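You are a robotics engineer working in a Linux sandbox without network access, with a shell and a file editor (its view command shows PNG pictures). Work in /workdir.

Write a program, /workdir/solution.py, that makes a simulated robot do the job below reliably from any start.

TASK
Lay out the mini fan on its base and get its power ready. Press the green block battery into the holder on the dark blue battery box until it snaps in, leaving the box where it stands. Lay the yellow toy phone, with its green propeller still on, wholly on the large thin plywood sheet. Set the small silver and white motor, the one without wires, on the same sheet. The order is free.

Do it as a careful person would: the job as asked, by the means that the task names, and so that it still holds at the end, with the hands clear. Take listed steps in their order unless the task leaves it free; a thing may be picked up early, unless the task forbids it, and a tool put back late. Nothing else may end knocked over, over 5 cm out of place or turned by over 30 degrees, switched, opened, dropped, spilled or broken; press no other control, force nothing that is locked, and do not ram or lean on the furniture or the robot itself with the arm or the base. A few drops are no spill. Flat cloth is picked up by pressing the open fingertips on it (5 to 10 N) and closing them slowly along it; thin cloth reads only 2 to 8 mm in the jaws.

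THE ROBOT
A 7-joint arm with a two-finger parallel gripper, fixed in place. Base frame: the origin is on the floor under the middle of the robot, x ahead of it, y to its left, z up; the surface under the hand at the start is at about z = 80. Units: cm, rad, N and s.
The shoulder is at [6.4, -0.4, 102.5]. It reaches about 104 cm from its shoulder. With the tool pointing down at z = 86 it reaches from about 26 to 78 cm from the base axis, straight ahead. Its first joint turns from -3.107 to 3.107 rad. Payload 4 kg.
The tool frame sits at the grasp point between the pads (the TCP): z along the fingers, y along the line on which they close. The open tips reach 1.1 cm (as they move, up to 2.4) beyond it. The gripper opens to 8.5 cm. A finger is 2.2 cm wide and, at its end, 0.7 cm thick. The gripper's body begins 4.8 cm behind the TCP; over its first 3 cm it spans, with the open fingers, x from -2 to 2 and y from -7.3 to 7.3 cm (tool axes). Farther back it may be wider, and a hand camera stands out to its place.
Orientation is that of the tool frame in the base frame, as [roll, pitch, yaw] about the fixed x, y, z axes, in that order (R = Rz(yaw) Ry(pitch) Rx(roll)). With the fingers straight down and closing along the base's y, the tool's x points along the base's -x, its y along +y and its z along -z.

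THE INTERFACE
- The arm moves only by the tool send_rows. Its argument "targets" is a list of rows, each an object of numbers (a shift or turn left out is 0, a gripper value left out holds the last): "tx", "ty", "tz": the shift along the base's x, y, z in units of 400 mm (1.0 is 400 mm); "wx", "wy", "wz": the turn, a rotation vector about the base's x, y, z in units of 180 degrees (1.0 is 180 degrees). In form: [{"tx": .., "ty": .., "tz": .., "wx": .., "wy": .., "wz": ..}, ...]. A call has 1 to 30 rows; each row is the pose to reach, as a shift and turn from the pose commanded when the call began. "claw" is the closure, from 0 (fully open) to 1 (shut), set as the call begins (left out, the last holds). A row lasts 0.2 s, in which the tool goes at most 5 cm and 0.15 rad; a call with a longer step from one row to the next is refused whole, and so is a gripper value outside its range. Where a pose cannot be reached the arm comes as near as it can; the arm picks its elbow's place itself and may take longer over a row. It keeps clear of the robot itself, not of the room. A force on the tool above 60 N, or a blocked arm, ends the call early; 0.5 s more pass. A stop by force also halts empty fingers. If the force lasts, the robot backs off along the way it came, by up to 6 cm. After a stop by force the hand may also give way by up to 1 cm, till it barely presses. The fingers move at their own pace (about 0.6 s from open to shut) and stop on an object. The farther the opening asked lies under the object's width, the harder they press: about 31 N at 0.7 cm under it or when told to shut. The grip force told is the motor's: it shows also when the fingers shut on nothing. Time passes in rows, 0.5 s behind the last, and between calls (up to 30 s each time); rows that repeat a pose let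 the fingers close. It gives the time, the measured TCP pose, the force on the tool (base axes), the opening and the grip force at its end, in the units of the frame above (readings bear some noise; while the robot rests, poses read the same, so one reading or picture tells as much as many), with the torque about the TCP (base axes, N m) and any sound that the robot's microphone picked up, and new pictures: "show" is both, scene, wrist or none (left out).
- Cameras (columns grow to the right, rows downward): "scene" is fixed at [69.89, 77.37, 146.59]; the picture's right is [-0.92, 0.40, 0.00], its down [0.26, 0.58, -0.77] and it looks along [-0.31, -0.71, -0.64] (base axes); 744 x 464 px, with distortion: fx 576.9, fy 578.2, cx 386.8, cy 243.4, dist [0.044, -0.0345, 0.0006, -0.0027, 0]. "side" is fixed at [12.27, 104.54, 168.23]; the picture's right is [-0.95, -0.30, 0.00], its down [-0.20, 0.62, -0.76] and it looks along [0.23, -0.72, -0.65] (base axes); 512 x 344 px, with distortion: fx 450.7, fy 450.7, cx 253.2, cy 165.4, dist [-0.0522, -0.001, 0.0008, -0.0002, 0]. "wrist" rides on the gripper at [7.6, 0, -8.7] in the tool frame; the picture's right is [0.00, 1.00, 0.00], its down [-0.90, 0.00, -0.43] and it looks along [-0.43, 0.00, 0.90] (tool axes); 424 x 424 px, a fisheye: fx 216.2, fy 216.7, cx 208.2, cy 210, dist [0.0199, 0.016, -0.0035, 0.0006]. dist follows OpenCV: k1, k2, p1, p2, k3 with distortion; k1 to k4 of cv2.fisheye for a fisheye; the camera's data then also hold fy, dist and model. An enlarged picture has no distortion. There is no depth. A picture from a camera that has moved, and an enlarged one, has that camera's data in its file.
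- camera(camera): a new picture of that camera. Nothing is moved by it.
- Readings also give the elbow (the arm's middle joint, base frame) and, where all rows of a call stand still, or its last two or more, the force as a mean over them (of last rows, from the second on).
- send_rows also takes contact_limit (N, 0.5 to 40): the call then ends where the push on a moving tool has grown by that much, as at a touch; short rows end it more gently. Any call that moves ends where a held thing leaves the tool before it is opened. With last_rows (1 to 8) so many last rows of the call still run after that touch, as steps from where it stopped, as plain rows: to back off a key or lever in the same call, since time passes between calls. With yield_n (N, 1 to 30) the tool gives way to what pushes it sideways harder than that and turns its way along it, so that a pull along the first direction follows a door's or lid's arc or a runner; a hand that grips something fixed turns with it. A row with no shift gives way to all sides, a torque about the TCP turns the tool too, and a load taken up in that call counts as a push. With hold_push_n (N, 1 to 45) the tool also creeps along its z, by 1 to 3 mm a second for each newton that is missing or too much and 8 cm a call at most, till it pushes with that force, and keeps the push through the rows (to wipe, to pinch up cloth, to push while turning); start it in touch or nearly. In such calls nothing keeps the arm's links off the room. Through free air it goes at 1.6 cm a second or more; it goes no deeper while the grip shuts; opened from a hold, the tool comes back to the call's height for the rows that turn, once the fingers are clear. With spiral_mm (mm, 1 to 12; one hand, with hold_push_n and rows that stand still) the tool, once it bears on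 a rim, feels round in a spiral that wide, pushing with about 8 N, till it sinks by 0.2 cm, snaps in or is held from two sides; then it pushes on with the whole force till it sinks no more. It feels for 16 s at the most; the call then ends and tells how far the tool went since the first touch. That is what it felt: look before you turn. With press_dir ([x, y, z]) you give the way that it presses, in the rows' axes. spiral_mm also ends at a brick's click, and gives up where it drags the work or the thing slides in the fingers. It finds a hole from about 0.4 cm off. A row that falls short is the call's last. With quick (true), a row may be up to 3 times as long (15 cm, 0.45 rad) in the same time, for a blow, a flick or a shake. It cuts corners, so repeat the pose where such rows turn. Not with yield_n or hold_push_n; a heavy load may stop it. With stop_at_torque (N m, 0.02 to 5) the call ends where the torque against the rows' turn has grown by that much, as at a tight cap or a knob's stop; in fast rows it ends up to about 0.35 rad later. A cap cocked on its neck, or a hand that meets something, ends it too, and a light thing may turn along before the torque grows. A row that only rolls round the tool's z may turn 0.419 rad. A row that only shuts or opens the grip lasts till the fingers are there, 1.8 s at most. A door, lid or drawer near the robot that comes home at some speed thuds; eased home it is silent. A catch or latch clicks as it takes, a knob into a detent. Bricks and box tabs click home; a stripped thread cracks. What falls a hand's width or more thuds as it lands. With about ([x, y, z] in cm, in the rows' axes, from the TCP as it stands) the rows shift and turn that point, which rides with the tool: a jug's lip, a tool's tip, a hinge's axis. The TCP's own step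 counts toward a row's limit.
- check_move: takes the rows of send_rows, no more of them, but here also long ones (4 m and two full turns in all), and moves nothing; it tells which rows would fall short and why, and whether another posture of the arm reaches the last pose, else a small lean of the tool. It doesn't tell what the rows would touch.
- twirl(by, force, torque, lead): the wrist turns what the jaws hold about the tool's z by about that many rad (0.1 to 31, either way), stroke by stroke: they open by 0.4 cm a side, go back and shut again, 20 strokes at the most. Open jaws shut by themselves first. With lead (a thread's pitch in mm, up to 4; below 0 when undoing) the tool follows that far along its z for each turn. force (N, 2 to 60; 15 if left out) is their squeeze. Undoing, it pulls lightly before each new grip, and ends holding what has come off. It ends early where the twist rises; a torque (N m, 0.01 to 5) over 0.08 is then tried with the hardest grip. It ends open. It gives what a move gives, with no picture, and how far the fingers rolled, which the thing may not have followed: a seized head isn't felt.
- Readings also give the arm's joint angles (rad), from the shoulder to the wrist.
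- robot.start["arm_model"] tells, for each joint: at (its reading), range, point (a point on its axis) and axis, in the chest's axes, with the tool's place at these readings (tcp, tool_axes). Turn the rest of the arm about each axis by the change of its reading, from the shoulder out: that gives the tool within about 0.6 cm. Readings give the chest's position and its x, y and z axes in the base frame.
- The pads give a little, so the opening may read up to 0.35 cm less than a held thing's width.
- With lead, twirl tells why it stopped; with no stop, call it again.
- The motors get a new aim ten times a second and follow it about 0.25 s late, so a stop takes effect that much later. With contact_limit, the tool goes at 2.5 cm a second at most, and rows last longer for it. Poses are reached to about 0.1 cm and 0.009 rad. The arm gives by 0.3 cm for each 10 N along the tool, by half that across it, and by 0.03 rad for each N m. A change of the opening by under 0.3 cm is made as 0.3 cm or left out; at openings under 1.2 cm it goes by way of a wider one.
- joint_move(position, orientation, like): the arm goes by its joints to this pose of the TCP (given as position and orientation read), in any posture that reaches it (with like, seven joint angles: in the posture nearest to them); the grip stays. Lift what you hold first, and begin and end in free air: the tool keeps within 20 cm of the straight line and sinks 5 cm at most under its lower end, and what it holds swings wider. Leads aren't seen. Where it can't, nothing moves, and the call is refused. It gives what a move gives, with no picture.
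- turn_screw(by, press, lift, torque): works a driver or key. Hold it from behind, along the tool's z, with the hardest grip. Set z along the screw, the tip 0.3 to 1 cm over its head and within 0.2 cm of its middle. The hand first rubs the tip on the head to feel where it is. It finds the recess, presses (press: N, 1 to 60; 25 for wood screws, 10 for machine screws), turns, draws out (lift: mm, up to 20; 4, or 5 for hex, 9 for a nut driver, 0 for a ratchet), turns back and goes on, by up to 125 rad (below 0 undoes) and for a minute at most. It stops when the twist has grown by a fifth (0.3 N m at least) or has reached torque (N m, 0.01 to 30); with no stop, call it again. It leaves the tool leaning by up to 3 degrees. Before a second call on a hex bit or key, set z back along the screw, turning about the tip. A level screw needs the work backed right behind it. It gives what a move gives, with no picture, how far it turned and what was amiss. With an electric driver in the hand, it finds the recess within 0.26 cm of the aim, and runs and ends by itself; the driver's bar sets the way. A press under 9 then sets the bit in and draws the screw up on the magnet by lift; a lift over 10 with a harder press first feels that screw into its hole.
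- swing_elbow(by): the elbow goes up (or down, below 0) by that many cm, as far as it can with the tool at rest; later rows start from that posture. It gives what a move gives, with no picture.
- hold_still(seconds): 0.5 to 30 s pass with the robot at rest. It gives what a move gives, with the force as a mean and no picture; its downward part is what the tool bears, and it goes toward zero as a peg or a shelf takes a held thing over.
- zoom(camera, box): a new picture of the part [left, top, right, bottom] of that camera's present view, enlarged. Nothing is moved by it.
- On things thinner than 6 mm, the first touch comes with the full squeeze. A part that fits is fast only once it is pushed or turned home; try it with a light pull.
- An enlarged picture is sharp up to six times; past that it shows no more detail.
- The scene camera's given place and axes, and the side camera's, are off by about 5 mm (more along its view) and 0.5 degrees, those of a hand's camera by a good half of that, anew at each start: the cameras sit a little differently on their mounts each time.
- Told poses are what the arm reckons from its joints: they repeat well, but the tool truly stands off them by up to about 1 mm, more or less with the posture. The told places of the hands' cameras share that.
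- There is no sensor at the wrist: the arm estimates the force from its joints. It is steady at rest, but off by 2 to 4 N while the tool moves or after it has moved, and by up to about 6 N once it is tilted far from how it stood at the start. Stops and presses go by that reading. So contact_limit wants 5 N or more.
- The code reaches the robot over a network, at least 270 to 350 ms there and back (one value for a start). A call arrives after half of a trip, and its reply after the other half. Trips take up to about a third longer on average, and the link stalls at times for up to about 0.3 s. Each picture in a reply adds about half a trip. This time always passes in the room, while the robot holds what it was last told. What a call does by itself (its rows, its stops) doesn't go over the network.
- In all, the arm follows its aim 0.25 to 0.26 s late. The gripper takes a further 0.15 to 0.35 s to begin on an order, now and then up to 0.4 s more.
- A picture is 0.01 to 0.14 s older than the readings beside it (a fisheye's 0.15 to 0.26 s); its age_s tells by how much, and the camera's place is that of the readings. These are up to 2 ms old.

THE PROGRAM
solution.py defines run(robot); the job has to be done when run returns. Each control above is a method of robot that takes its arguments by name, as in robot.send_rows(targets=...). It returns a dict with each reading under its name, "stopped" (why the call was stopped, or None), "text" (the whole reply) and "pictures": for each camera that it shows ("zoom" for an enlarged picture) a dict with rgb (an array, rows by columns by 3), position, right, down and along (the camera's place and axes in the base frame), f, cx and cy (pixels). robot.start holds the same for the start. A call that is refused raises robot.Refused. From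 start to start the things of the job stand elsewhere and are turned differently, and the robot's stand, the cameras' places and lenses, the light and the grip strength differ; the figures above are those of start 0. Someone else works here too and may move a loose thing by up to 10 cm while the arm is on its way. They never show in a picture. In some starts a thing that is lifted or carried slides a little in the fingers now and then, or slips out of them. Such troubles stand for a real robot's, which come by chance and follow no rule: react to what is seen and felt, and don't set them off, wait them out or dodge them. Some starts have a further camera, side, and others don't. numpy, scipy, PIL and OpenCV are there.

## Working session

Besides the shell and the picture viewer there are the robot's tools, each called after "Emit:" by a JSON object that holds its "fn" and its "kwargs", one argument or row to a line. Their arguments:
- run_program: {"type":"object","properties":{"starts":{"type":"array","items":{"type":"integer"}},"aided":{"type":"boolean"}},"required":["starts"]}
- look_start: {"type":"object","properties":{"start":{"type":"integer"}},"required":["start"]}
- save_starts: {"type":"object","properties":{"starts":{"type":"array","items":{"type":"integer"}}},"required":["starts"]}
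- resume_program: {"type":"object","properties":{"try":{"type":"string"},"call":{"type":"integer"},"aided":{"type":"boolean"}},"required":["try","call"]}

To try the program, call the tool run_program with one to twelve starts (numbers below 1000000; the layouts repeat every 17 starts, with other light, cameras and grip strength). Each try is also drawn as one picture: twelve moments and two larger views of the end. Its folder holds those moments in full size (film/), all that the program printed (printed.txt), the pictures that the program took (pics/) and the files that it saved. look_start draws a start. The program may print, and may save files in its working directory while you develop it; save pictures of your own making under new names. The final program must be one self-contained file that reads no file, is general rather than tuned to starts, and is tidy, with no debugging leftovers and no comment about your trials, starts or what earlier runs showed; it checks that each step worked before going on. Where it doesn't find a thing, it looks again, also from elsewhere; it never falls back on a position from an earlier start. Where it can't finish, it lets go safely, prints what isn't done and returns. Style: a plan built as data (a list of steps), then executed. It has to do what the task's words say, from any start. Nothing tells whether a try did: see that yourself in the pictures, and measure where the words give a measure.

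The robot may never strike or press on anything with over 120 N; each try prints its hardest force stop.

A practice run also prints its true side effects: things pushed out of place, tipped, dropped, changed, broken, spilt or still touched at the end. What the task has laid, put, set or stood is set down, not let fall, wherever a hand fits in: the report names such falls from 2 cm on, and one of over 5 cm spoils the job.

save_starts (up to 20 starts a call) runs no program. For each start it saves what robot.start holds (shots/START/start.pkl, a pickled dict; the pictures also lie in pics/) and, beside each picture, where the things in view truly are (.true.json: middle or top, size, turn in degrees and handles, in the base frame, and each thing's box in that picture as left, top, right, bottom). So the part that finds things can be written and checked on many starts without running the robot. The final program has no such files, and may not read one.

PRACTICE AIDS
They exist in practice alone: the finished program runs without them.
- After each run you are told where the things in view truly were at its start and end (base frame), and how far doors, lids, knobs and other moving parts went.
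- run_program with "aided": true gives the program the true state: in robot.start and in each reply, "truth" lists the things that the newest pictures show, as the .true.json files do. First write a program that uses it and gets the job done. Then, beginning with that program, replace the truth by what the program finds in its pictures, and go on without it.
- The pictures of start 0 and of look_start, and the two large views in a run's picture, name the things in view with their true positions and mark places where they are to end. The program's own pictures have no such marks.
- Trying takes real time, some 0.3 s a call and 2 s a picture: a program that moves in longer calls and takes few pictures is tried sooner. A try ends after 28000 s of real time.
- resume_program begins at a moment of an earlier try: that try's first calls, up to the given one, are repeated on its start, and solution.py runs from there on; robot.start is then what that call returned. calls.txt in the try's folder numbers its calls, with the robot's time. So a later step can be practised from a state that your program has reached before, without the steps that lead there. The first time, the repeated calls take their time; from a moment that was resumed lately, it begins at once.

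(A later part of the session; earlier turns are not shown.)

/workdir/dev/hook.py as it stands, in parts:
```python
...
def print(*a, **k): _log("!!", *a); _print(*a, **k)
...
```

```bash
cd /workdir; cat src/c_find.py src/d_battery.py src/e_calib.py
```

```text
# --------------------------------------------------------------------------- finding by outline

@dataclass(frozen=True)
class Patch:
    """A rectangle of a thing's top view, or a rim round it, that should or shouldn't have a tint."""
    tint: str
    weight: float
    length: float
    width: float
    x: float = 0.0
    y: float = 0.0
    rim: float = 0.0

    def cover(self, points, cell):
        along = np.abs(points[..., 0] - self.x) - self.length / 2
        across = np.abs(points[..., 1] - self.y) - self.width / 2

        def within(margin):
            return ramp(margin - along, -cell / 2, cell / 2) * ramp(margin - across, -cell / 2, cell / 2)

        inside = within(self.rim) - within(0.0) if self.rim else within(0.0)
        return inside / inside.sum()


@dataclass(frozen=True)
class Thing:
    """What a thing looks like from above. Its frame lies over the middle of its body."""
    name: str
    size: tuple  # of the body, along its x, y and z
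    span: tuple  # x from, x to and half the width of the whole thing
    level: float  # how high its frame lies over what it rests on
    cell: float  # the detail needed to make it out
    sure: float  # the score that it reaches in a close picture
    patches: tuple
    turns: int = 24

    @property
    def radius(self):
        return math.hypot(max(map(abs, self.span[:2])), self.span[2])

    @property
    def corners(self):
        rear, front, side = self.span
        return np.array([[x, y, 0.0] for x in (rear, front) for y in (-side, side)])


def printed(*words):
    """Patches for white words on a dark ground, each given as (length, height, x, y)."""
    return tuple(Patch("white", sign / len(words), *word, rim=rim)
                 for word in words for sign, rim in ((1.0, 0.0), (-1.0, 0.2)))


SHEET = Thing("plywood sheet", (20.0, 15.0, 0.6), (-10.0, 10.0, 7.5), 0.6, 0.6, 0.6, (
    Patch("wood", 0.5, 20.0, 15.0), Patch("mat", -0.5, 20.0, 15.0),
    Patch("wood", -0.5, 20.0, 15.0, rim=2.0), Patch("mat", 0.5, 20.0, 15.0, rim=2.0)))
PHONE = Thing("toy phone", (8.3, 3.4, 2.1), (-4.3, 11.0, 2.3), 1.05, 0.35, 0.5, (
    Patch("yellow", 0.65, 8.3, 3.4), Patch("yellow", -0.5, 8.3, 3.4, rim=0.9),
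    Patch("pink", 0.15, 1.3, 1.7, x=5.3), Patch("teal", 0.3, 3.6, 3.6, x=8.6)))
PHONE_ON_EDGE = replace(PHONE, level=1.8, patches=(
    Patch("yellow", 0.6, 8.3, 2.3), Patch("yellow", -0.5, 8.5, 2.5, rim=0.9),
    Patch("pink", 0.15, 1.3, 1.7, x=5.3), Patch("teal", 0.25, 3.6, 2.2, x=8.6)))
MOTOR = Thing("spare motor", (2.7, 2.0, 1.6), (-1.5, 2.3, 1.0), 0.8, 0.2, 0.6, (
    Patch("metal", 0.7, 2.6, 1.9), Patch("metal", -0.7, 2.8, 2.1, rim=0.7),
    Patch("white", 0.25, 0.55, 1.7, x=-1.0), Patch("metal", 0.15, 0.7, 0.2, x=1.9),
    Patch("amber", -9.0, 4.6, 4.6), Patch("metal", -1.2, 4.8, 3.5, rim=1.0)))
MOTOR_ON_SHEET = replace(MOTOR, patches=(
    Patch("metal", 0.4, 2.6, 1.9), Patch("wood", -0.4, 1.9, 1.9, x=0.35), Patch("wood", 0.4, 2.8, 2.1, rim=0.7),
    Patch("steel", -0.4, 2.8, 2.1, rim=0.7), Patch("white", 0.2, 0.55, 1.7, x=-1.0)))
BOX = Thing("battery box", (6.6, 5.7, 2.6), (-3.3, 3.3, 2.85), 2.6, 0.4, 0.3, (
    Patch("navy", 0.8, 6.6, 5.7), Patch("navy", -0.6, 7.6, 6.7, rim=1.5),
    Patch("mat", 0.3, 7.6, 6.7, rim=1.5)))
BOX_PRINT = replace(BOX, cell=0.1, turns=72, patches=printed(
    (1.2, 0.45, -1.76, -0.31), (1.32, 0.45, 1.64, -0.31), (1.3, 0.39, -2.25, -2.23),
    (1.39, 0.33, 2.185, -2.215), (0.86, 0.24, -1.01, -2.04)))
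BATTERY = Thing("block battery", (2.62, 1.71, 4.5), (-2.0, 2.0, 2.0), 2.0, 0.25, 0.6, (
    Patch("teal", 1.0, 2.4, 1.7), Patch("pink", -12.0, 9.0, 9.0),
    Patch("teal", -1.0, 8.0, 4.6, rim=1.0)))


def match(thing, view, centre, half, cell, yaws):
    """How well the thing fits at each point round centre, and at which of the yaws it does so."""
    reach = max(math.hypot(abs(patch.x) + patch.length / 2 + patch.rim,
                           abs(patch.y) + patch.width / 2 + patch.rim) for patch in thing.patches)
    margin = math.ceil(reach / cell)
    points = centre + grid(half + margin * cell, cell)
    shown = view.shows(points)
    seen = {tint: view.sample(view.tints[tint], points) * shown
            for tint in {patch.tint for patch in thing.patches}}
    stencil = grid((margin - 0.5) * cell, cell)
    inner = np.s_[margin:-margin, margin:-margin]
    scores = []
    for yaw in yaws:
        turned = stencil @ about_z(yaw)
        kernels = dict.fromkeys(seen, 0.0)
        for patch in thing.patches:
            kernels[patch.tint] = kernels[patch.tint] + patch.weight * patch.cover(turned, cell)
        scores.append(sum(cv2.filter2D(seen[tint], -1, kernels[tint])[inner] for tint in seen))
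    return points[inner], np.max(scores, axis=0), np.asarray(yaws)[np.argmax(scores, axis=0)]


def sightings(thing, view, centre, half, count=1):
    """The best few (score, frame) of the thing within half of centre, at the height of centre."""
    all_round = np.linspace(0.0, math.tau, thing.turns, endpoint=False)
    points, scores, yaws = match(thing, view, centre, half, thing.cell, all_round)
    found = []
    for _ in range(count):
        best = np.unravel_index(scores.argmax(), scores.shape)
        found.append((float(scores[best]), Frame.level(points[best], yaws[best])))
        scores[np.linalg.norm(points - points[best], axis=-1) < 1.5 * thing.radius] = -1.0
    return found


def outline_fit(thing, view, centre, half):
    """The score and the exact frame of a flat-lying thing near centre."""
    (_, rough), = sightings(thing, view, centre, half)
    points, scores, yaws = match(thing, view, rough.origin, 3 * thing.cell, thing.cell / 4,
                                 rough.yaw + np.linspace(-1.0, 1.0, 21) * math.tau / thing.turns)
    weights = np.maximum(scores - scores.max() + 0.02, 0.0)
    return float(scores.max()), Frame.level(
        np.tensordot(weights, points, 2) / weights.sum(), np.average(yaws, weights=weights))


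# --------------------------------------------------------------------------- the battery's shape

BATTERY_ROUNDING = 0.2
TERMINAL_LENGTH = 0.33  # the terminals stand out from the body's -z face
LARGE_PRINT = (0.45, 1.35)  # where along z the boldest lines of the label run
BATTERY_FOOT = BATTERY.size[2] / 2 + TERMINAL_LENGTH
BATTERY_CORNERS = np.array(list(itertools.product((-1, 1), repeat=3))) * (
    np.array(BATTERY.size) / 2 - BATTERY_ROUNDING)
UPRIGHT, ON_FACE, ON_EDGE = np.eye(3), np.roll(np.eye(3), 1, axis=0), about_y(math.pi / 2)
PROPPED = about_y(0.6) @ ON_FACE
COMPASS = np.array([about_z(angle)[:2, 0] for angle in np.linspace(0.0, math.tau, 60, endpoint=False)])


def teal_corners(eye):
    """The corners that bound the teal outline, seen from a point; the terminals' face is black."""
    facing = unit(eye - BATTERY_CORNERS) * np.sign(BATTERY_CORNERS)
    black = (BATTERY_CORNERS[:, 2] < 0) & (facing[:, 2] > 0) & (facing[:, :2].max(axis=1) < 0.12)
    return BATTERY_CORNERS[~black]


class Silhouette:
    """The shape of a tint nearest to a point, described by how far it extends in some directions."""

    def __init__(self, view, near, tint="teal", directions=COMPASS):
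        self.view, self.directions = view, directions
        self.pixel = float(view.camera.inward(near)[2] / view.lens[0][0])

        def brush(radius):
            return cv2.getStructuringElement(cv2.MORPH_ELLIPSE, (int(radius / self.pixel) * 2 + 1,) * 2)

        def outlines(mask):
            return cv2.findContours(mask, cv2.RETR_EXTERNAL, cv2.CHAIN_APPROX_SIMPLE)[0]

        solid = cv2.morphologyEx((view.tints[tint] > 0.5).astype(np.uint8), cv2.MORPH_CLOSE, brush(0.1))
        cv2.drawContours(solid, outlines(solid), -1, 1, cv2.FILLED)
        shapes = [shape for shape in outlines(cv2.morphologyEx(solid, cv2.MORPH_OPEN, brush(0.2)))
                  if cv2.contourArea(shape) * self.pixel ** 2 > 2.0]
        spot = tuple(view.project(near).tolist())
        nearest = max(shapes, key=lambda shape: cv2.pointPolygonTest(shape, spot, True), default=None)
        self.rim = None if nearest is None else nearest[:, 0]

    def misfit(self, battery, floor):
        """How far the battery's outline at this frame lies from the shape, where it is above floor."""
        corners = battery.outward(teal_corners(battery.inward(self.view.camera.origin)))
        radius = BATTERY_ROUNDING * self.view.lens[0][0] / self.view.camera.inward(corners)[:, 2:]
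        expected = self.view.project(corners) @ self.directions.T + radius
        found = (self.rim @ self.directions.T).max(axis=0) + 0.5
        return (expected.max(axis=0) - found) * self.pixel * (corners[expected.argmax(axis=0), 2] > floor)

    def fit(self, frame_of, guess, doubt=math.inf, floor=-math.inf):
        """The score and frame for the values that match best; doubt is how far they may stray."""
        if self.rim is None:
            return 0.0, frame_of(guess)

        def residuals(values):
            return np.r_[self.misfit(frame_of(values), floor) / 0.04, (values - guess) / doubt]

        battery = frame_of(least_squares(residuals, guess, loss="soft_l1", max_nfev=30).x)
        return 1.0 - 3.0 * float(np.abs(self.misfit(battery, floor)).mean()), battery


def resting(stance, ground, place):
    """The battery's frame in a stance on the ground, at a place given as x, y and yaw."""
    height = BATTERY_FOOT if stance is UPRIGHT else np.abs(stance[2]) @ BATTERY.size / 2
    return Frame(np.r_[place[:2], ground + height], about_z(place[2]) @ stance)


def leaning(ground, values):
    """As resting, for a battery propped on something: three more values lift and tilt it."""
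    battery = resting(PROPPED, ground, values)
    tilt = Rotation.from_rotvec([*values[4:], 0.0]).as_matrix()
    return Frame(battery.origin + values[3] * UP, tilt @ battery.axes)


def is_upright(battery):
    return battery.axes[2, 2] > 0.95


def right_way_round(view, battery):
    """The fallen battery's frame, turned if need be so that its terminals are at its -z end.

    Its large print lies in the other half, and just past the other end there is nothing but mat.
    """
    eye = unit(battery.inward(view.camera.origin))
    _, face, end = np.sign(eye) * BATTERY.size / 2
    strip = grid(0.1, 0.02)[..., [0, 2, 1]] * [9.5, 0.0, 1.0]

    def plain(y, z):
        return view.sample(view.tints["teal"] + view.tints["mat"], battery.outward(strip + [0.0, y, z])).mean()

    by_print = ramp(abs(eye[1]), 0.15, 0.3) * sum(plain(face, -z) - plain(face, z) for z in LARGE_PRINT)
    by_end = np.sign(end) * (plain(0.0, 1.07 * end) - 0.7)
    return battery if by_print + by_end > 0 else replace(battery, axes=battery.axes @ about_y(math.pi))


def loose_battery_fit(view, near, ground):
    """The score and frame of the battery as it stands, lies or leans on something."""
    shapes = [Silhouette(view, near, tint) for tint in ("teal", "teal or glint")]
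    guesses = [(shape, view.on_level((shape.rim.min(axis=0) + shape.rim.max(axis=0)) / 2, ground + 1.6)[:2])
               for shape in shapes if shape.rim is not None]
    fits = [(0.0, Frame.level(near))] + [
        shape.fit(partial(resting, stance, ground), np.r_[spot, yaw])
        for shape, spot in guesses for stance in (UPRIGHT, ON_FACE, ON_EDGE) for yaw in np.arange(8) * math.pi / 4]
    if max(score for score, _ in fits) < 0.85:
        for (shape, spot), yaw in itertools.product(guesses, range(6)):
            score, battery = shape.fit(partial(leaning, ground), np.r_[spot, yaw, 0.0, 0.0, 0.0],
                                       np.array([math.inf] * 3 + [0.15, 0.2, 0.2]))
            lowest = battery.outward(BATTERY_CORNERS)[:, 2].min() - BATTERY_ROUNDING
            if 0.17 < abs(battery.axes[2, 2]) < 0.95 and -0.7 < lowest - ground < 1.1:
                fits.append((score - 0.12, battery))
    score, battery = max(fits, key=lambda fit: fit[0])
    return score, battery if is_upright(battery) else right_way_round(view, battery)


def held_battery_fit(view, hold, doubt):
    """The score and the battery's frame in the tool's, from the edge of its foot.

    The rest of its outline is no guide, as the pads mirror it. doubt is how far it may have
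    shifted ahead, aside and up.
    """
    battery = view.tool @ hold
    shape = Silhouette(view, battery.origin, directions=COMPASS[COMPASS[:, 1] < -0.4])
    score, battery = shape.fit(
        lambda shift: battery.moved(about_z(view.tool.yaw) @ shift), np.zeros(3), np.array(doubt))
    return score, view.tool.inverse() @ battery


# --------------------------------------------------------------------------- calibration on the felt

FELT_CELL = 0.05


def felt_grain(view, points):
    green = cv2.GaussianBlur(view.picture["rgb"][..., 1].astype(np.float32), (0, 0), 0.7)
    flat = view.sample(green, points)
    shade = cv2.GaussianBlur(flat, (0, 0), 6.0)
    return (cv2.GaussianBlur(flat, (0, 0), 1.0) - shade) / (shade + 5.0)


def parabola_peak(before, best, after):
    return 0.5 * (before - after) / (before - 2 * best + after)


def felt_matches(first, second, centre, patch=16, stray=26):
    """The pixels at which two views show the same specks of the felt, as two arrays."""
    points = centre + grid(6.0, FELT_CELL)
    known, other = felt_grain(first, points), felt_grain(second, points)
    wide = patch + stray
    pairs = []
    for row, column in itertools.product(range(wide, len(points) - wide, 14), repeat=2):
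        scores = cv2.matchTemplate(
            other[row - wide:row + wide + 1, column - wide:column + wide + 1],
            known[row - patch:row + patch + 1, column - patch:column + patch + 1], cv2.TM_CCOEFF_NORMED)
        y, x = np.unravel_index(scores.argmax(), scores.shape)
        if scores[y, x] > 0.55 and 0 < min(x, y) and max(x, y) < 2 * stray:
            shift = [x - stray + parabola_peak(*scores[y, x - 1:x + 2]),
                     y - stray + parabola_peak(*scores[y - 1:y + 2, x]), 0.0]
            point = points[row, column]
            pairs.append((first.project(point), second.project(point + FELT_CELL * np.array(shift))))
    return np.reshape(pairs, (-1, 2, 2)).transpose(1, 0, 2)


def calibration(views, centre):
    """The camera's mount and the table's height at which all views of the felt agree."""
    matches = [felt_matches(views[0], view, centre) for view in views[1:]]
    if sum(len(pixels) > 15 for pixels, _ in matches) < len(matches) - 1:
        raise Setback("the views of the felt do not match")

    def residuals(values):
        mount, table, wobbles = values[:6], centre[2] + values[6], values[7:].reshape(-1, 3)

        def on_table(index, pixels):
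            wobble = wobbles[index]
            return (replace(views[index], mount=mount).on_level(pixels, table - wobble[2]) + wobble)[:, :2]

        gaps = [on_table(0, first) - on_table(index, second)
                for index, (first, second) in enumerate(matches, 1)]
        return np.r_[np.concatenate(gaps).ravel() / 0.03, wobbles.ravel() / 0.03,
                     mount[:3] / 0.3, mount[3:] / 0.006, values[6] / 0.3]

    values = least_squares(residuals, np.zeros(7 + 3 * len(views)), loss="soft_l1", x_scale="jac").x
    return values[:6], centre[2] + values[6]
```

```bash
cd /workdir; cut -c1-200 runs/025_start2101/log.txt | head -90
```

```text
[  1  16] UNFOLD [-0.2, 0.4, 0.1, 1.0, -0.0, 1.7, -2.7]
[ 19  46] calib [0.021, -0.035, 0.27, -0.001, -0.001, 0.004] 79.96 back 104.0
[ 21  53] fit battery box 0.65 [84.9, -8.0, 82.6] -3.07 
[ 21  53] in holder False
[ 23  58] fit battery 0.94 [49.0, 2.9, 82.5] upright 
[ 25  62] fit battery 0.92 [49.1, 2.9, 82.5] upright 
[ 27  64] fit battery 0.9 [49.1, 3.0, 82.5] upright 
[ 30  70]   felt -0.05 z 84.89 F [-1.0, 0.0, -1.0] 
[ 31  72] PICKED block battery [49.09, 3.65, 84.9] head 1.57 lean -0.52 w 1.71 F 38.0
[ 32  72] held 0.99 [0.05, -0.03, 0.03]  dz 82.36
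[ 32  72] goal [84.2, -9.23, 86.27] head -3.07 lean -0.52
[ 33  74] WAY block battery rows 14 bow 0.0 over 0.05 -> 0.05 mid [67.1, -3.9, 89.7] cpu 0.04
[ 35  81] !! DROP: at -2.3
[ 36  82] !! Setback in 'press the battery into the holder until it snaps in': the block battery slipped out of the fingers
[ 41  96] fit battery box 0.71 [84.8, -8.0, 82.6] -3.07 
[ 41  96]   seat fit 1.0 [-5.52, 1.1, -2.05]
[ 41  96]   seat fit 1.0 [-5.48, 1.04, -2.55]
[ 41  96]   seat fit 1.0 [-5.43, 1.03, -3.0]
[ 41  96] in holder False
[ 43  99] fit battery 0.2 [76.2, -7.8, 81.3] LYING 
[ 43  99] fit battery 0.0 [81.1, -9.2, 82.0] upright 
[ 47 110] fit battery 0.9 [75.8, -7.6, 80.8] LYING 
[ 49 112] fit battery 0.94 [75.8, -7.6, 80.8] LYING 
[ 54 123]   felt -0.01 z 82.66 F [2.0, -0.0, 2.0] 
[ 55 125] PICKED block battery [74.25, -8.06, 82.67] head -2.84 lean -0.8 w 2.61 F 37.2
[ 55 125] goal [41.5, 1.85, 84.15] head -1.57 lean 0.77
[ 56 126] WAY block battery rows 21 bow 0.0 over 0.01 -> 0.01 mid [57.1, -2.9, 87.1] cpu 0.06
[ 60 138]   felt 0.98 z 84.23 F [-1.0, 0.0, -2.0] stop
[ 65 147] fit battery box 0.67 [84.9, -8.0, 82.6] -3.07 
[ 65 147] in holder False
[ 67 152] fit battery 0.92 [41.4, 0.0, 82.5] upright 
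[ 70 160] fit battery 0.93 [41.4, 0.0, 82.5] upright 
[ 72 162] fit battery 0.97 [41.5, 0.0, 82.5] upright 
[ 75 168]   felt -0.06 z 84.83 F [0.0, 0.0, 0.0] 
[ 76 170] PICKED block battery [42.46, 0.01, 84.89] head 3.13 lean 0.65 w 1.68 F 37.9
[ 77 170] held 0.99 [-0.05, -0.02, 0.04]  dz 82.36
[ 77 170] goal [83.89, -9.25, 86.26] head 0.08 lean 0.65
[ 78 172] WAY block battery rows 22 bow 13.7 over 0.13 -> 0.08 mid [69.7, 8.4, 89.7] cpu 0.06
[ 81 178] fit battery box 0.57 [85.0, -9.0, 82.6] -3.12 
[ 81 178] goal [84.01, -10.2, 86.26] head 0.02 lean 0.65
[ 81 178] WAY block battery rows 1 bow 0.0 over 0.41 -> 0.41 mid [87.5, -10.1, 89.7] cpu 0.01
[ 83 180] fit battery box 0.6 [85.1, -9.0, 82.6] -3.12 
[ 83 180] goal [84.03, -10.18, 86.26] head 0.02 lean 0.65
[ 85 183] held 0.99 [1.3, 0.0, 1.73]  dz 85.06
[ 85 183] !! Setback in 'press the battery into the holder until it snaps in': the battery has slid in the fingers and needs a new grip
[ 85 183] WAY block battery rows 23 bow 0.0 over 0.05 -> 0.05 mid [62.3, -4.8, 89.8] cpu 0.07
[ 89 193]   felt 3.08 z 87.07 F [0.0, -1.0, 0.0] stop
[ 90 194]   felt 3.08 z 87.07 F [0.0, -1.0, 0.0] stop
[ 91 196]   felt 4.71 z 87.07 F [0.0, -0.0, 0.0] stop
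[ 99 210] fit battery box 0.21 [84.8, -6.5, 82.6] -0.35 
[103 221] fit battery box 0.62 [79.9, -7.7, 82.6] 2.79 
[103 221] in holder False
[105 225] fit battery 0.96 [40.9, 0.1, 82.5] upright 
[107 228] fit battery 0.95 [40.8, 0.1, 82.5] upright 
[109 230] fit battery 0.95 [40.8, 0.1, 82.5] upright 
[112 236]   felt -0.0 z 84.94 F [-0.0, 0.0, 2.0] 
[113 238] PICKED block battery [41.58, 0.14, 84.96] head 3.11 lean 0.52 w 1.71 F 37.3
[114 238] held 0.99 [0.01, 0.05, -0.01]  dz 82.36
[114 238] goal [78.84, -8.55, 86.33] head -0.36 lean 0.52
[115 240] WAY block battery rows 21 bow 0.0 over 0.03 -> 0.03 mid [62.8, -5.0, 89.8] cpu 0.07
[118 246] fit battery box 0.57 [80.0, -7.7, 82.6] 2.79 
[118 246] goal [78.91, -8.54, 86.33] head -0.35 lean 0.52
[120 248] held 0.97 [0.15, -0.02, 0.26]  dz 86.88
[120 248] goal [78.91, -8.52, 86.63] head -0.35 lean 0.52
[122 254]   felt 2.22 z 87.65 F [-0.0, -0.0, 1.0] stop
[123 256]   felt 2.22 z 87.65 F [-0.0, -0.0, 1.0] stop
[124 274] SPIRAL [78.66, -9.08, 87.16] time_s: 274.0 position: [78.66, -9.08, 87.16] orientation: [-3.133, 0.541, 2.789] wrist_force: [3.5, 0.6, 5.9] mean force: [-0.57, 0.09, 6.84] torque: [-0.29, 0.
[125 277]    rows 9 [78.6, -9.1, 86.83] F [-1.0, 0.0, 17.0] w 1.68 snap 
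[125 277]   felt 0.95 z 86.83 F [-1.0, 0.0, 17.0] 
[125 277] pushed True 86.83
[126 278]   felt 1.4 z 86.83 F [-0.0, 0.0, 0.0] stop
[132 296] end; real 261
```

```bash
cd /workdir; cut -c1-200 runs/025_start2107/log.txt | head -150
```

```text
[  1  16] UNFOLD [-0.2, 0.4, 0.0, 1.0, -0.0, 1.6, -2.7]
[ 19  46] calib [-0.01, -0.097, -0.097, -0.005, -0.004, -0.004] 80.05 back 92.5
[ 21  50] fit battery box 0.64 [62.8, 1.4, 82.6] 0.96 
[ 21  50] in holder False
[ 23  56] fit battery 0.95 [38.9, 3.0, 82.6] upright 
[ 25  60] fit battery 0.97 [38.9, 3.0, 82.6] upright 
[ 27  63] fit battery 0.96 [38.9, 3.0, 82.6] upright 
[ 30  69]   felt -0.01 z 84.79 F [-2.0, -1.0, 0.0] 
[ 31  71] PICKED block battery [38.87, 3.0, 84.78] head 3.14 lean -0.0 w 2.6 F 42.1
[ 32  71] held 0.99 [-0.01, -0.02, 0.0]  dz 82.45
[ 32  71] goal [61.87, 2.01, 86.15] head 2.53 lean -0.0
[ 33  73] WAY block battery rows 9 bow 6.0 over 0.07 -> 0.03 mid [49.7, 9.5, 89.6] cpu 0.03
[ 35  77] !! DROP: at 0.6
[ 36  79] !! Setback in 'press the battery into the holder until it snaps in': the block battery slipped out of the fingers
[ 40  83] fit battery box 0.67 [62.8, 1.4, 82.6] 0.96 
[ 40  83] in holder False
[ 42  85] fit battery 0.95 [54.5, 7.4, 80.9] LYING 
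[ 44  88] fit battery 0.92 [54.6, 7.4, 80.9] LYING 
[ 50 103]   felt -0.03 z 82.87 F [-1.0, -2.0, 0.0] 
[ 51 105] PICKED block battery [52.99, 8.4, 82.93] head -0.57 lean 0.6 w 2.6 F 41.9
[ 51 105] goal [44.49, -4.53, 84.48] head -1.57 lean -0.97
[ 52 107] WAY block battery rows 19 bow 2.3 over 0.04 -> 0.01 mid [46.6, 2.9, 87.5] cpu 0.06
[ 55 116]   felt 0.84 z 84.42 F [-2.0, -0.0, -3.0] stop
[ 60 126] fit battery box 0.65 [62.8, 1.3, 82.6] 0.96 
[ 60 126] in holder False
[ 62 130] fit battery 0.92 [44.5, -2.3, 82.6] upright 
[ 64 134] fit battery 0.92 [44.5, -2.4, 82.6] upright 
[ 66 136] fit battery 0.91 [44.5, -2.4, 82.6] upright 
[ 69 142]   felt 0.01 z 84.81 F [-3.0, -3.0, 1.0] 
[ 70 144] PICKED block battery [44.46, -2.51, 84.85] head -1.58 lean 0.0 w 2.6 F 42.1
[ 71 144] held 0.98 [-0.01, 0.03, 0.0]  dz 82.45
[ 71 144] goal [61.97, 1.92, 86.22] head -0.61 lean 0.0
[ 72 146] WAY block battery rows 9 bow 6.1 over 0.2 -> 0.11 mid [56.5, -7.2, 89.7] cpu 0.03
[ 74 149] fit battery box 0.49 [62.8, 1.4, 82.6] 0.96 
[ 74 149] goal [61.96, 1.95, 86.22] head -0.61 lean 0.0
[ 76 152] held 0.98 [0.01, -0.03, 1.58]  dz 85.65
[ 76 152] !! Setback in 'press the battery into the holder until it snaps in': the battery has slid in the fingers and needs a new grip
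[ 76 152] WAY block battery rows 8 bow 5.4 over 0.1 -> 0.05 mid [52.3, -5.7, 89.6] cpu 0.02
[ 79 158]   felt 2.7 z 86.65 F [-2.0, -2.0, -0.0] stop
[ 80 159]   felt 2.7 z 86.65 F [-1.0, -2.0, 1.0] stop
[ 87 170] fit battery box 0.67 [60.3, 3.1, 82.6] 1.04 
[ 87 170] in holder False
[ 89 174] fit battery 0.9 [44.5, -2.5, 82.6] upright 
[ 91 176] fit battery 0.91 [44.5, -2.5, 82.6] upright 
[ 93 178] fit battery 0.92 [44.5, -2.5, 82.6] upright 
[ 96 185]   felt -0.01 z 84.79 F [0.0, -0.0, 1.0] 
[ 97 187] PICKED block battery [44.55, -2.51, 84.84] head -1.58 lean -0.0 w 2.6 F 41.4
[ 98 187] held 0.98 [-0.0, -0.02, 0.0]  dz 82.45
[ 98 187] goal [59.32, 3.71, 86.21] head -0.53 lean -0.0
[ 99 189]    rows 2 [44.55, -2.5, 89.66] F [0.0, -3.0, 0.0] w 0.0  stopped in row 2: the held thing left the tool; the commanded pose is now the measured one
[ 99 189] !! Setback in 'press the battery into the holder until it snaps in': stopped in row 2: the held thing left the tool; the commanded pose is now the measured one
[103 194] fit battery box 0.65 [60.3, 3.1, 82.6] 1.04 
[103 194] in holder False
[105 197] fit battery 0.95 [44.9, -5.3, 80.9] LYING 
[107 199] fit battery 0.93 [44.8, -5.3, 80.9] LYING 
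[113 215]   felt -0.01 z 82.89 F [-2.0, 0.0, 0.0] 
[114 216] PICKED block battery [45.13, -7.15, 82.93] head 1.71 lean 0.6 w 2.6 F 41.7
[114 216] goal [44.5, -4.53, 84.45] head -1.57 lean -0.97
[115 218] WAY block battery rows 33 bow 0.0 over 0.0 -> 0.0 mid [44.8, -5.8, 87.5] cpu 0.09
[119 231]   felt 0.84 z 84.39 F [-0.0, -1.0, -0.0] stop
[125 249] UNFOLD [-0.2, 0.4, 0.1, 1.0, -0.0, 1.7, -2.7]
[127 252] fit battery box 0.66 [60.3, 3.2, 82.6] 1.04 
[127 252] in holder False
[129 256] fit battery 0.95 [44.5, -2.5, 82.6] upright 
[131 259] fit battery 0.98 [44.5, -2.5, 82.6] upright 
[133 261] fit battery 0.97 [44.5, -2.5, 82.6] upright 
[136 268]   felt -0.02 z 84.78 F [1.0, -1.0, -1.0] 
[137 270] PICKED block battery [44.56, -2.45, 84.82] head 1.58 lean 0.0 w 2.6 F 42.2
[138 270] held 0.98 [-0.0, 0.05, 0.0]  dz 82.45
[138 270] goal [59.3, 3.8, 86.19] head 2.61 lean 0.0
[139 272] WAY block battery rows 8 bow 4.3 over 0.06 -> 0.02 mid [49.6, 5.8, 89.6] cpu 0.03
[140 273]    rows 8 [48.0, 5.12, 89.58] F [-0.0, -2.0, -1.0] w 0.0  stopped in row 5: the held thing left the tool; the commanded pose is now the measured one
[140 273] !! Setback in 'press the battery into the holder until it snaps in': stopped in row 5: the held thing left the tool; the commanded pose is now the measured one
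[144 279] fit battery box 0.66 [60.3, 3.2, 82.6] 1.04 
[144 279] in holder False
[146 282] fit battery 0.94 [45.7, 2.0, 82.6] upright 
[148 285] fit battery 0.97 [45.7, 2.0, 82.6] upright 
[150 287] fit battery 0.95 [45.7, 1.9, 82.6] upright 
[153 294]   felt 0.05 z 84.85 F [-1.0, -3.0, -0.0] 
[154 296] PICKED block battery [45.73, 1.91, 84.85] head 1.83 lean -0.0 w 2.6 F 41.9
[155 296] held 0.98 [0.0, 0.01, 0.0]  dz 82.44
[155 296] goal [59.34, 3.77, 86.22] head 2.61 lean -0.0
[156 298] WAY block battery rows 6 bow 3.4 over 0.06 -> 0.01 mid [51.8, 7.1, 89.7] cpu 0.02
[157 300]    rows 6 [50.0, 6.87, 89.61] F [-0.0, -1.0, -1.0] w 0.0  stopped in row 4: the held thing left the tool; the commanded pose is now the measured one
[157 300] !! Setback in 'press the battery into the holder until it snaps in': stopped in row 4: the held thing left the tool; the commanded pose is now the measured one
[161 305] fit battery box 0.66 [60.3, 3.2, 82.6] 1.04 
[161 305] in holder False
[163 307] fit battery 0.9 [45.7, 7.0, 80.9] LYING 
[165 310] fit battery 0.9 [45.9, 7.0, 80.9] LYING 
[171 325]   felt 0.05 z 82.95 F [-1.0, -2.0, -1.0] 
[172 328] PICKED block battery [45.25, 8.7, 82.97] head -1.23 lean 0.6 w 2.6 F 41.8
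[172 328] goal [44.49, -4.57, 84.48] head -1.57 lean -0.97
[173 330] WAY block battery rows 14 bow 0.0 over 0.0 -> 0.0 mid [44.8, 1.1, 87.4] cpu 0.04
[174 333]    rows 14 [44.48, -4.62, 87.52] F [-1.0, 1.0, -1.0] w 0.0  stopped in row 14: the held thing left the tool; the commanded pose is now the measured one
[174 333] !! Setback in 'press the battery into the holder until it snaps in': stopped in row 14: the held thing left the tool; the commanded pose is now the measured one
[179 349] UNFOLD [-0.2, 0.4, 0.0, 1.0, -0.0, 1.7, -2.7]
[181 351] fit battery box 0.66 [60.3, 3.2, 82.6] 1.04 
[181 351] in holder False
[183 354] fit battery 0.83 [44.3, 1.4, 80.9] LYING 
[185 358] fit battery 0.91 [44.3, 1.4, 80.9] LYING 
[191 374]   felt 0.0 z 82.9 F [-1.0, -1.0, 1.0] 
[192 376] PICKED block battery [44.23, 3.29, 82.94] head -1.52 lean 0.6 w 2.6 F 41.9
[192 376] goal [44.49, -4.54, 84.5] head -1.57 lean -0.97
[193 378] WAY block battery rows 12 bow 0.0 over 0.0 -> 0.0 mid [44.4, -1.3, 87.5] cpu 0.04
[196 387]   felt 0.99 z 84.59 F [-1.0, -3.0, -0.0] stop
[202 405] UNFOLD [-0.2, 0.4, 0.0, 1.0, -0.0, 1.6, -2.7]
[204 407] fit battery box 0.66 [60.3, 3.2, 82.6] 1.04 
[204 407] in holder False
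[206 410] fit battery 0.94 [44.4, -2.1, 82.6] upright 
[208 413] fit battery 0.98 [44.4, -2.1, 82.6] upright 
[210 415] fit battery 0.97 [44.4, -2.1, 82.6] upright 
[213 422]   felt 0.0 z 84.8 F [-0.0, -4.0, -1.0] 
[214 425] PICKED block battery [44.46, -2.1, 84.8] head 1.58 lean -0.0 w 2.6 F 41.7
[215 425] held 0.98 [-0.01, 0.0, 0.0]  dz 82.45
[215 425] goal [59.31, 3.78, 86.17] head 2.61 lean -0.0
[216 427] WAY block battery rows 8 bow 4.2 over 0.07 -> 0.02 mid [49.7, 6.0, 89.6] cpu 0.02
[217 429]    rows 8 [52.82, 6.09, 89.5] F [-0.0, -2.0, -0.0] w 0.0  stopped in row 7: the held thing left the tool; the commanded pose is now the measured one
[217 429] !! Setback in 'press the battery into the holder until it snaps in': stopped in row 7: the held thing left the tool; the commanded pose is now the measured one
[221 434] fit battery box 0.67 [60.3, 3.2, 82.6] 1.04 
[221 434] in holder False
[223 436] fit battery 0.97 [49.1, 5.9, 82.6] upright 
[225 438] fit battery 0.95 [49.1, 5.9, 82.6] upright 
[227 440] fit battery 0.96 [49.1, 5.9, 82.6] upright 
[230 447]   felt -0.02 z 84.78 F [-1.0, -2.0, 0.0] 
[231 449] PICKED block battery [49.09, 5.88, 84.82] head 2.18 lean 0.0 w 2.6 F 41.8
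[232 449] held 0.97 [0.01, 0.03, 0.0]  dz 82.44
[232 449] goal [59.32, 3.76, 86.19] head 2.61 lean 0.0
[233 451] WAY block battery rows 4 bow 2.2 over 0.05 -> 0.01 mid [54.6, 7.2, 89.6] cpu 0.01
[235 452] fit battery box 0.64 [60.3, 3.2, 82.6] 1.04 
[235 452] goal [59.28, 3.77, 86.19] head 2.61 lean 0.0
[237 454] held 0.98 [0.0, -0.02, 0.41]  dz 86.81
[237 454] goal [59.27, 3.75, 86.6] head 2.61 lean 0.0
[239 461]    rows 20 [59.3, 3.75, 86.65] F [-1.0, -2.0, 1.0] w 2.6 snap stopped in row 19: the force on the tool changed by as much as was asked; the commanded pose now lies on the r
[239 461]   felt 1.25 z 86.65 F [-1.0, -2.0, 1.0] stop
[239 461] pushed True 86.65
[240 463]   felt 1.25 z 86.65 F [-1.0, -2.0, 1.0] stop
[244 472] end; real 376
```

```bash
cd /workdir; python - <<'E'
import glob,re,collections
rows=[]
for f in sorted(glob.glob('runs/*/log.txt')):
    L=open(f).read().splitlines()
    prev=None; picks=0
    for i,l in enumerate(L):
        if 'PICKED block' in l: prev='pick'
        m=re.search(r'held ([\d.]+) \[([-\d.]+), ([-\d.]+), ([-\d.]+)\]',l)
        if m:
            if prev=='pick': prev='first'
            else:
                rows.append((f.split('/')[1],float(m[1]),float(m[2]),float(m[3]),float(m[4]))); prev='second'
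print(len(rows))
for r in rows:
    if abs(r[4])>0.15 or abs(r[2])>0.15: print(r)
E
grep -c "left the tool" runs/*/log.txt | grep -v ":0" | tr '\n' ' '
```

```text
95
('010_start8', 0.98, -0.0, -0.04, 0.36)
('013_start10', 0.99, 0.13, -0.03, 0.19)
('014_start23', 0.98, 0.06, -0.07, -0.18)
('014_start28', 0.99, 0.03, 0.06, 0.28)
('014_start28', 0.99, -0.07, -0.04, -0.19)
('014_start31', 0.98, 0.08, -0.07, 0.17)
('015_start10', 0.96, -0.12, -0.05, 0.16)
('015_start5', 0.43, -1.84, 3.24, 10.94)
('016_start28', 0.99, -0.0, 0.01, 0.36)
('017_start102', 0.99, -0.01, 0.03, 1.0)
('017_start103', 0.98, 0.06, 0.02, 0.16)
('017_start104', 0.98, 0.0, 0.04, 0.16)
('017_start108', 0.98, 0.0, 0.03, 0.18)
('017_start109', 0.98, -0.03, 0.01, 0.17)
('019_start112', 0.96, -0.69, 0.04, 1.24)
('019_start113', 0.99, 0.0, -0.03, 0.17)
('019_start114', 0.98, 0.0, -0.01, 0.44)
('019_start115', 0.98, -0.0, 0.02, 0.28)
('020_start2004', 0.98, 0.0, 0.01, 0.55)
('020_start2006', 0.98, 0.0, 0.05, 0.17)
('020_start2007', 0.98, 0.0, -0.12, 0.22)
('020_start2008', 0.97, -0.0, 0.05, -0.19)
('020_start2010', 0.98, 0.0, -0.07, 0.25)
('020_start2011', 0.99, -0.0, -0.02, -0.17)
('021_start2101', 0.97, -0.17, -0.01, 0.18)
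('021_start2105', 0.99, -0.0, 0.03, 0.35)
('022_start2104', 0.97, -0.0, 0.02, -0.18)
('022_start2108', 0.99, 0.0, 0.02, 0.28)
('023_start2101', 0.95, -1.54, -0.13, 3.36)
('023_start2101', 0.98, 1.11, 0.05, 1.44)
('023_start2106', 0.99, -0.0, 0.05, 0.34)
('023_start2108', 0.97, 0.0, 0.08, 0.27)
('023_start2110', 0.99, 0.0, 0.08, 0.24)
('025_start2101', 0.99, 1.3, 0.0, 1.73)
('025_start2101', 0.97, 0.15, -0.02, 0.26)
('025_start2103', 0.99, 0.0, 0.05, 0.17)
('025_start2104', 0.99, 0.0, 0.01, 0.5)
('025_start2107', 0.98, 0.01, -0.03, 1.58)
('025_start2107', 0.98, 0.0, -0.02, 0.41)
('025_start2109', 0.99, 0.0, 0.04, 0.22)
runs/010_start6/log.txt:2 runs/012_start9/log.txt:4 runs/014_start25/log.txt:2 runs/014_start28/log.txt:6 runs/014_start31/log.txt:2 runs/016_start28/log.txt:2 runs/017_start106/log.txt:2 runs/019_start111/log.txt:2 runs/020_start2004/log.txt:6 runs/020_start2007/log.txt:1 runs/020_start2010/log.txt:2 runs/020_start2012/log.txt:6 runs/021_start2106/log.txt:2 runs/022_start2101/log.txt:4 runs/022_start2104/log.txt:2 runs/022_start2107/log.txt:2 runs/023_start2101/log.txt:1 runs/023_start2109/log.txt:1 runs/025_start2107/log.txt:10 
```

```bash
cd /workdir; sed -n 70,92p runs/025_start2107/calls.txt | cut -c1-220; cat runs/025_start2107/printed.txt | tail -20 | cut -c1-400
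```

```text
70 144.5 s send_rows
71 144.9 s zoom
72 146.4 s send_rows
73 149.2 s send_rows
74 149.6 s zoom
75 151.6 s send_rows
76 152.0 s zoom
77 154.8 s send_rows
78 155.9 s send_rows
79 157.8 s send_rows
80 159.4 s send_rows
81 161.5 s send_rows
82 162.9 s send_rows
83 165.4 s send_rows
84 166.9 s send_rows
85 168.4 s send_rows
86 170.3 s send_rows
87 170.7 s zoom
88 173.5 s send_rows
89 173.9 s zoom
90 175.6 s send_rows
91 176.1 s zoom
92 177.7 s send_rows
Setback in 'press the battery into the holder until it snaps in': the block battery slipped out of the fingers
Setback in 'press the battery into the holder until it snaps in': the battery has slid in the fingers and needs a new grip
Setback in 'press the battery into the holder until it snaps in': stopped in row 2: the held thing left the tool; the commanded pose is now the measured one
Setback in 'press the battery into the holder until it snaps in': stopped in row 5: the held thing left the tool; the commanded pose is now the measured one
Setback in 'press the battery into the holder until it snaps in': stopped in row 4: the held thing left the tool; the commanded pose is now the measured one
Setback in 'press the battery into the holder until it snaps in': stopped in row 14: the held thing left the tool; the commanded pose is now the measured one
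Setback in 'press the battery into the holder until it snaps in': stopped in row 7: the held thing left the tool; the commanded pose is now the measured one
```

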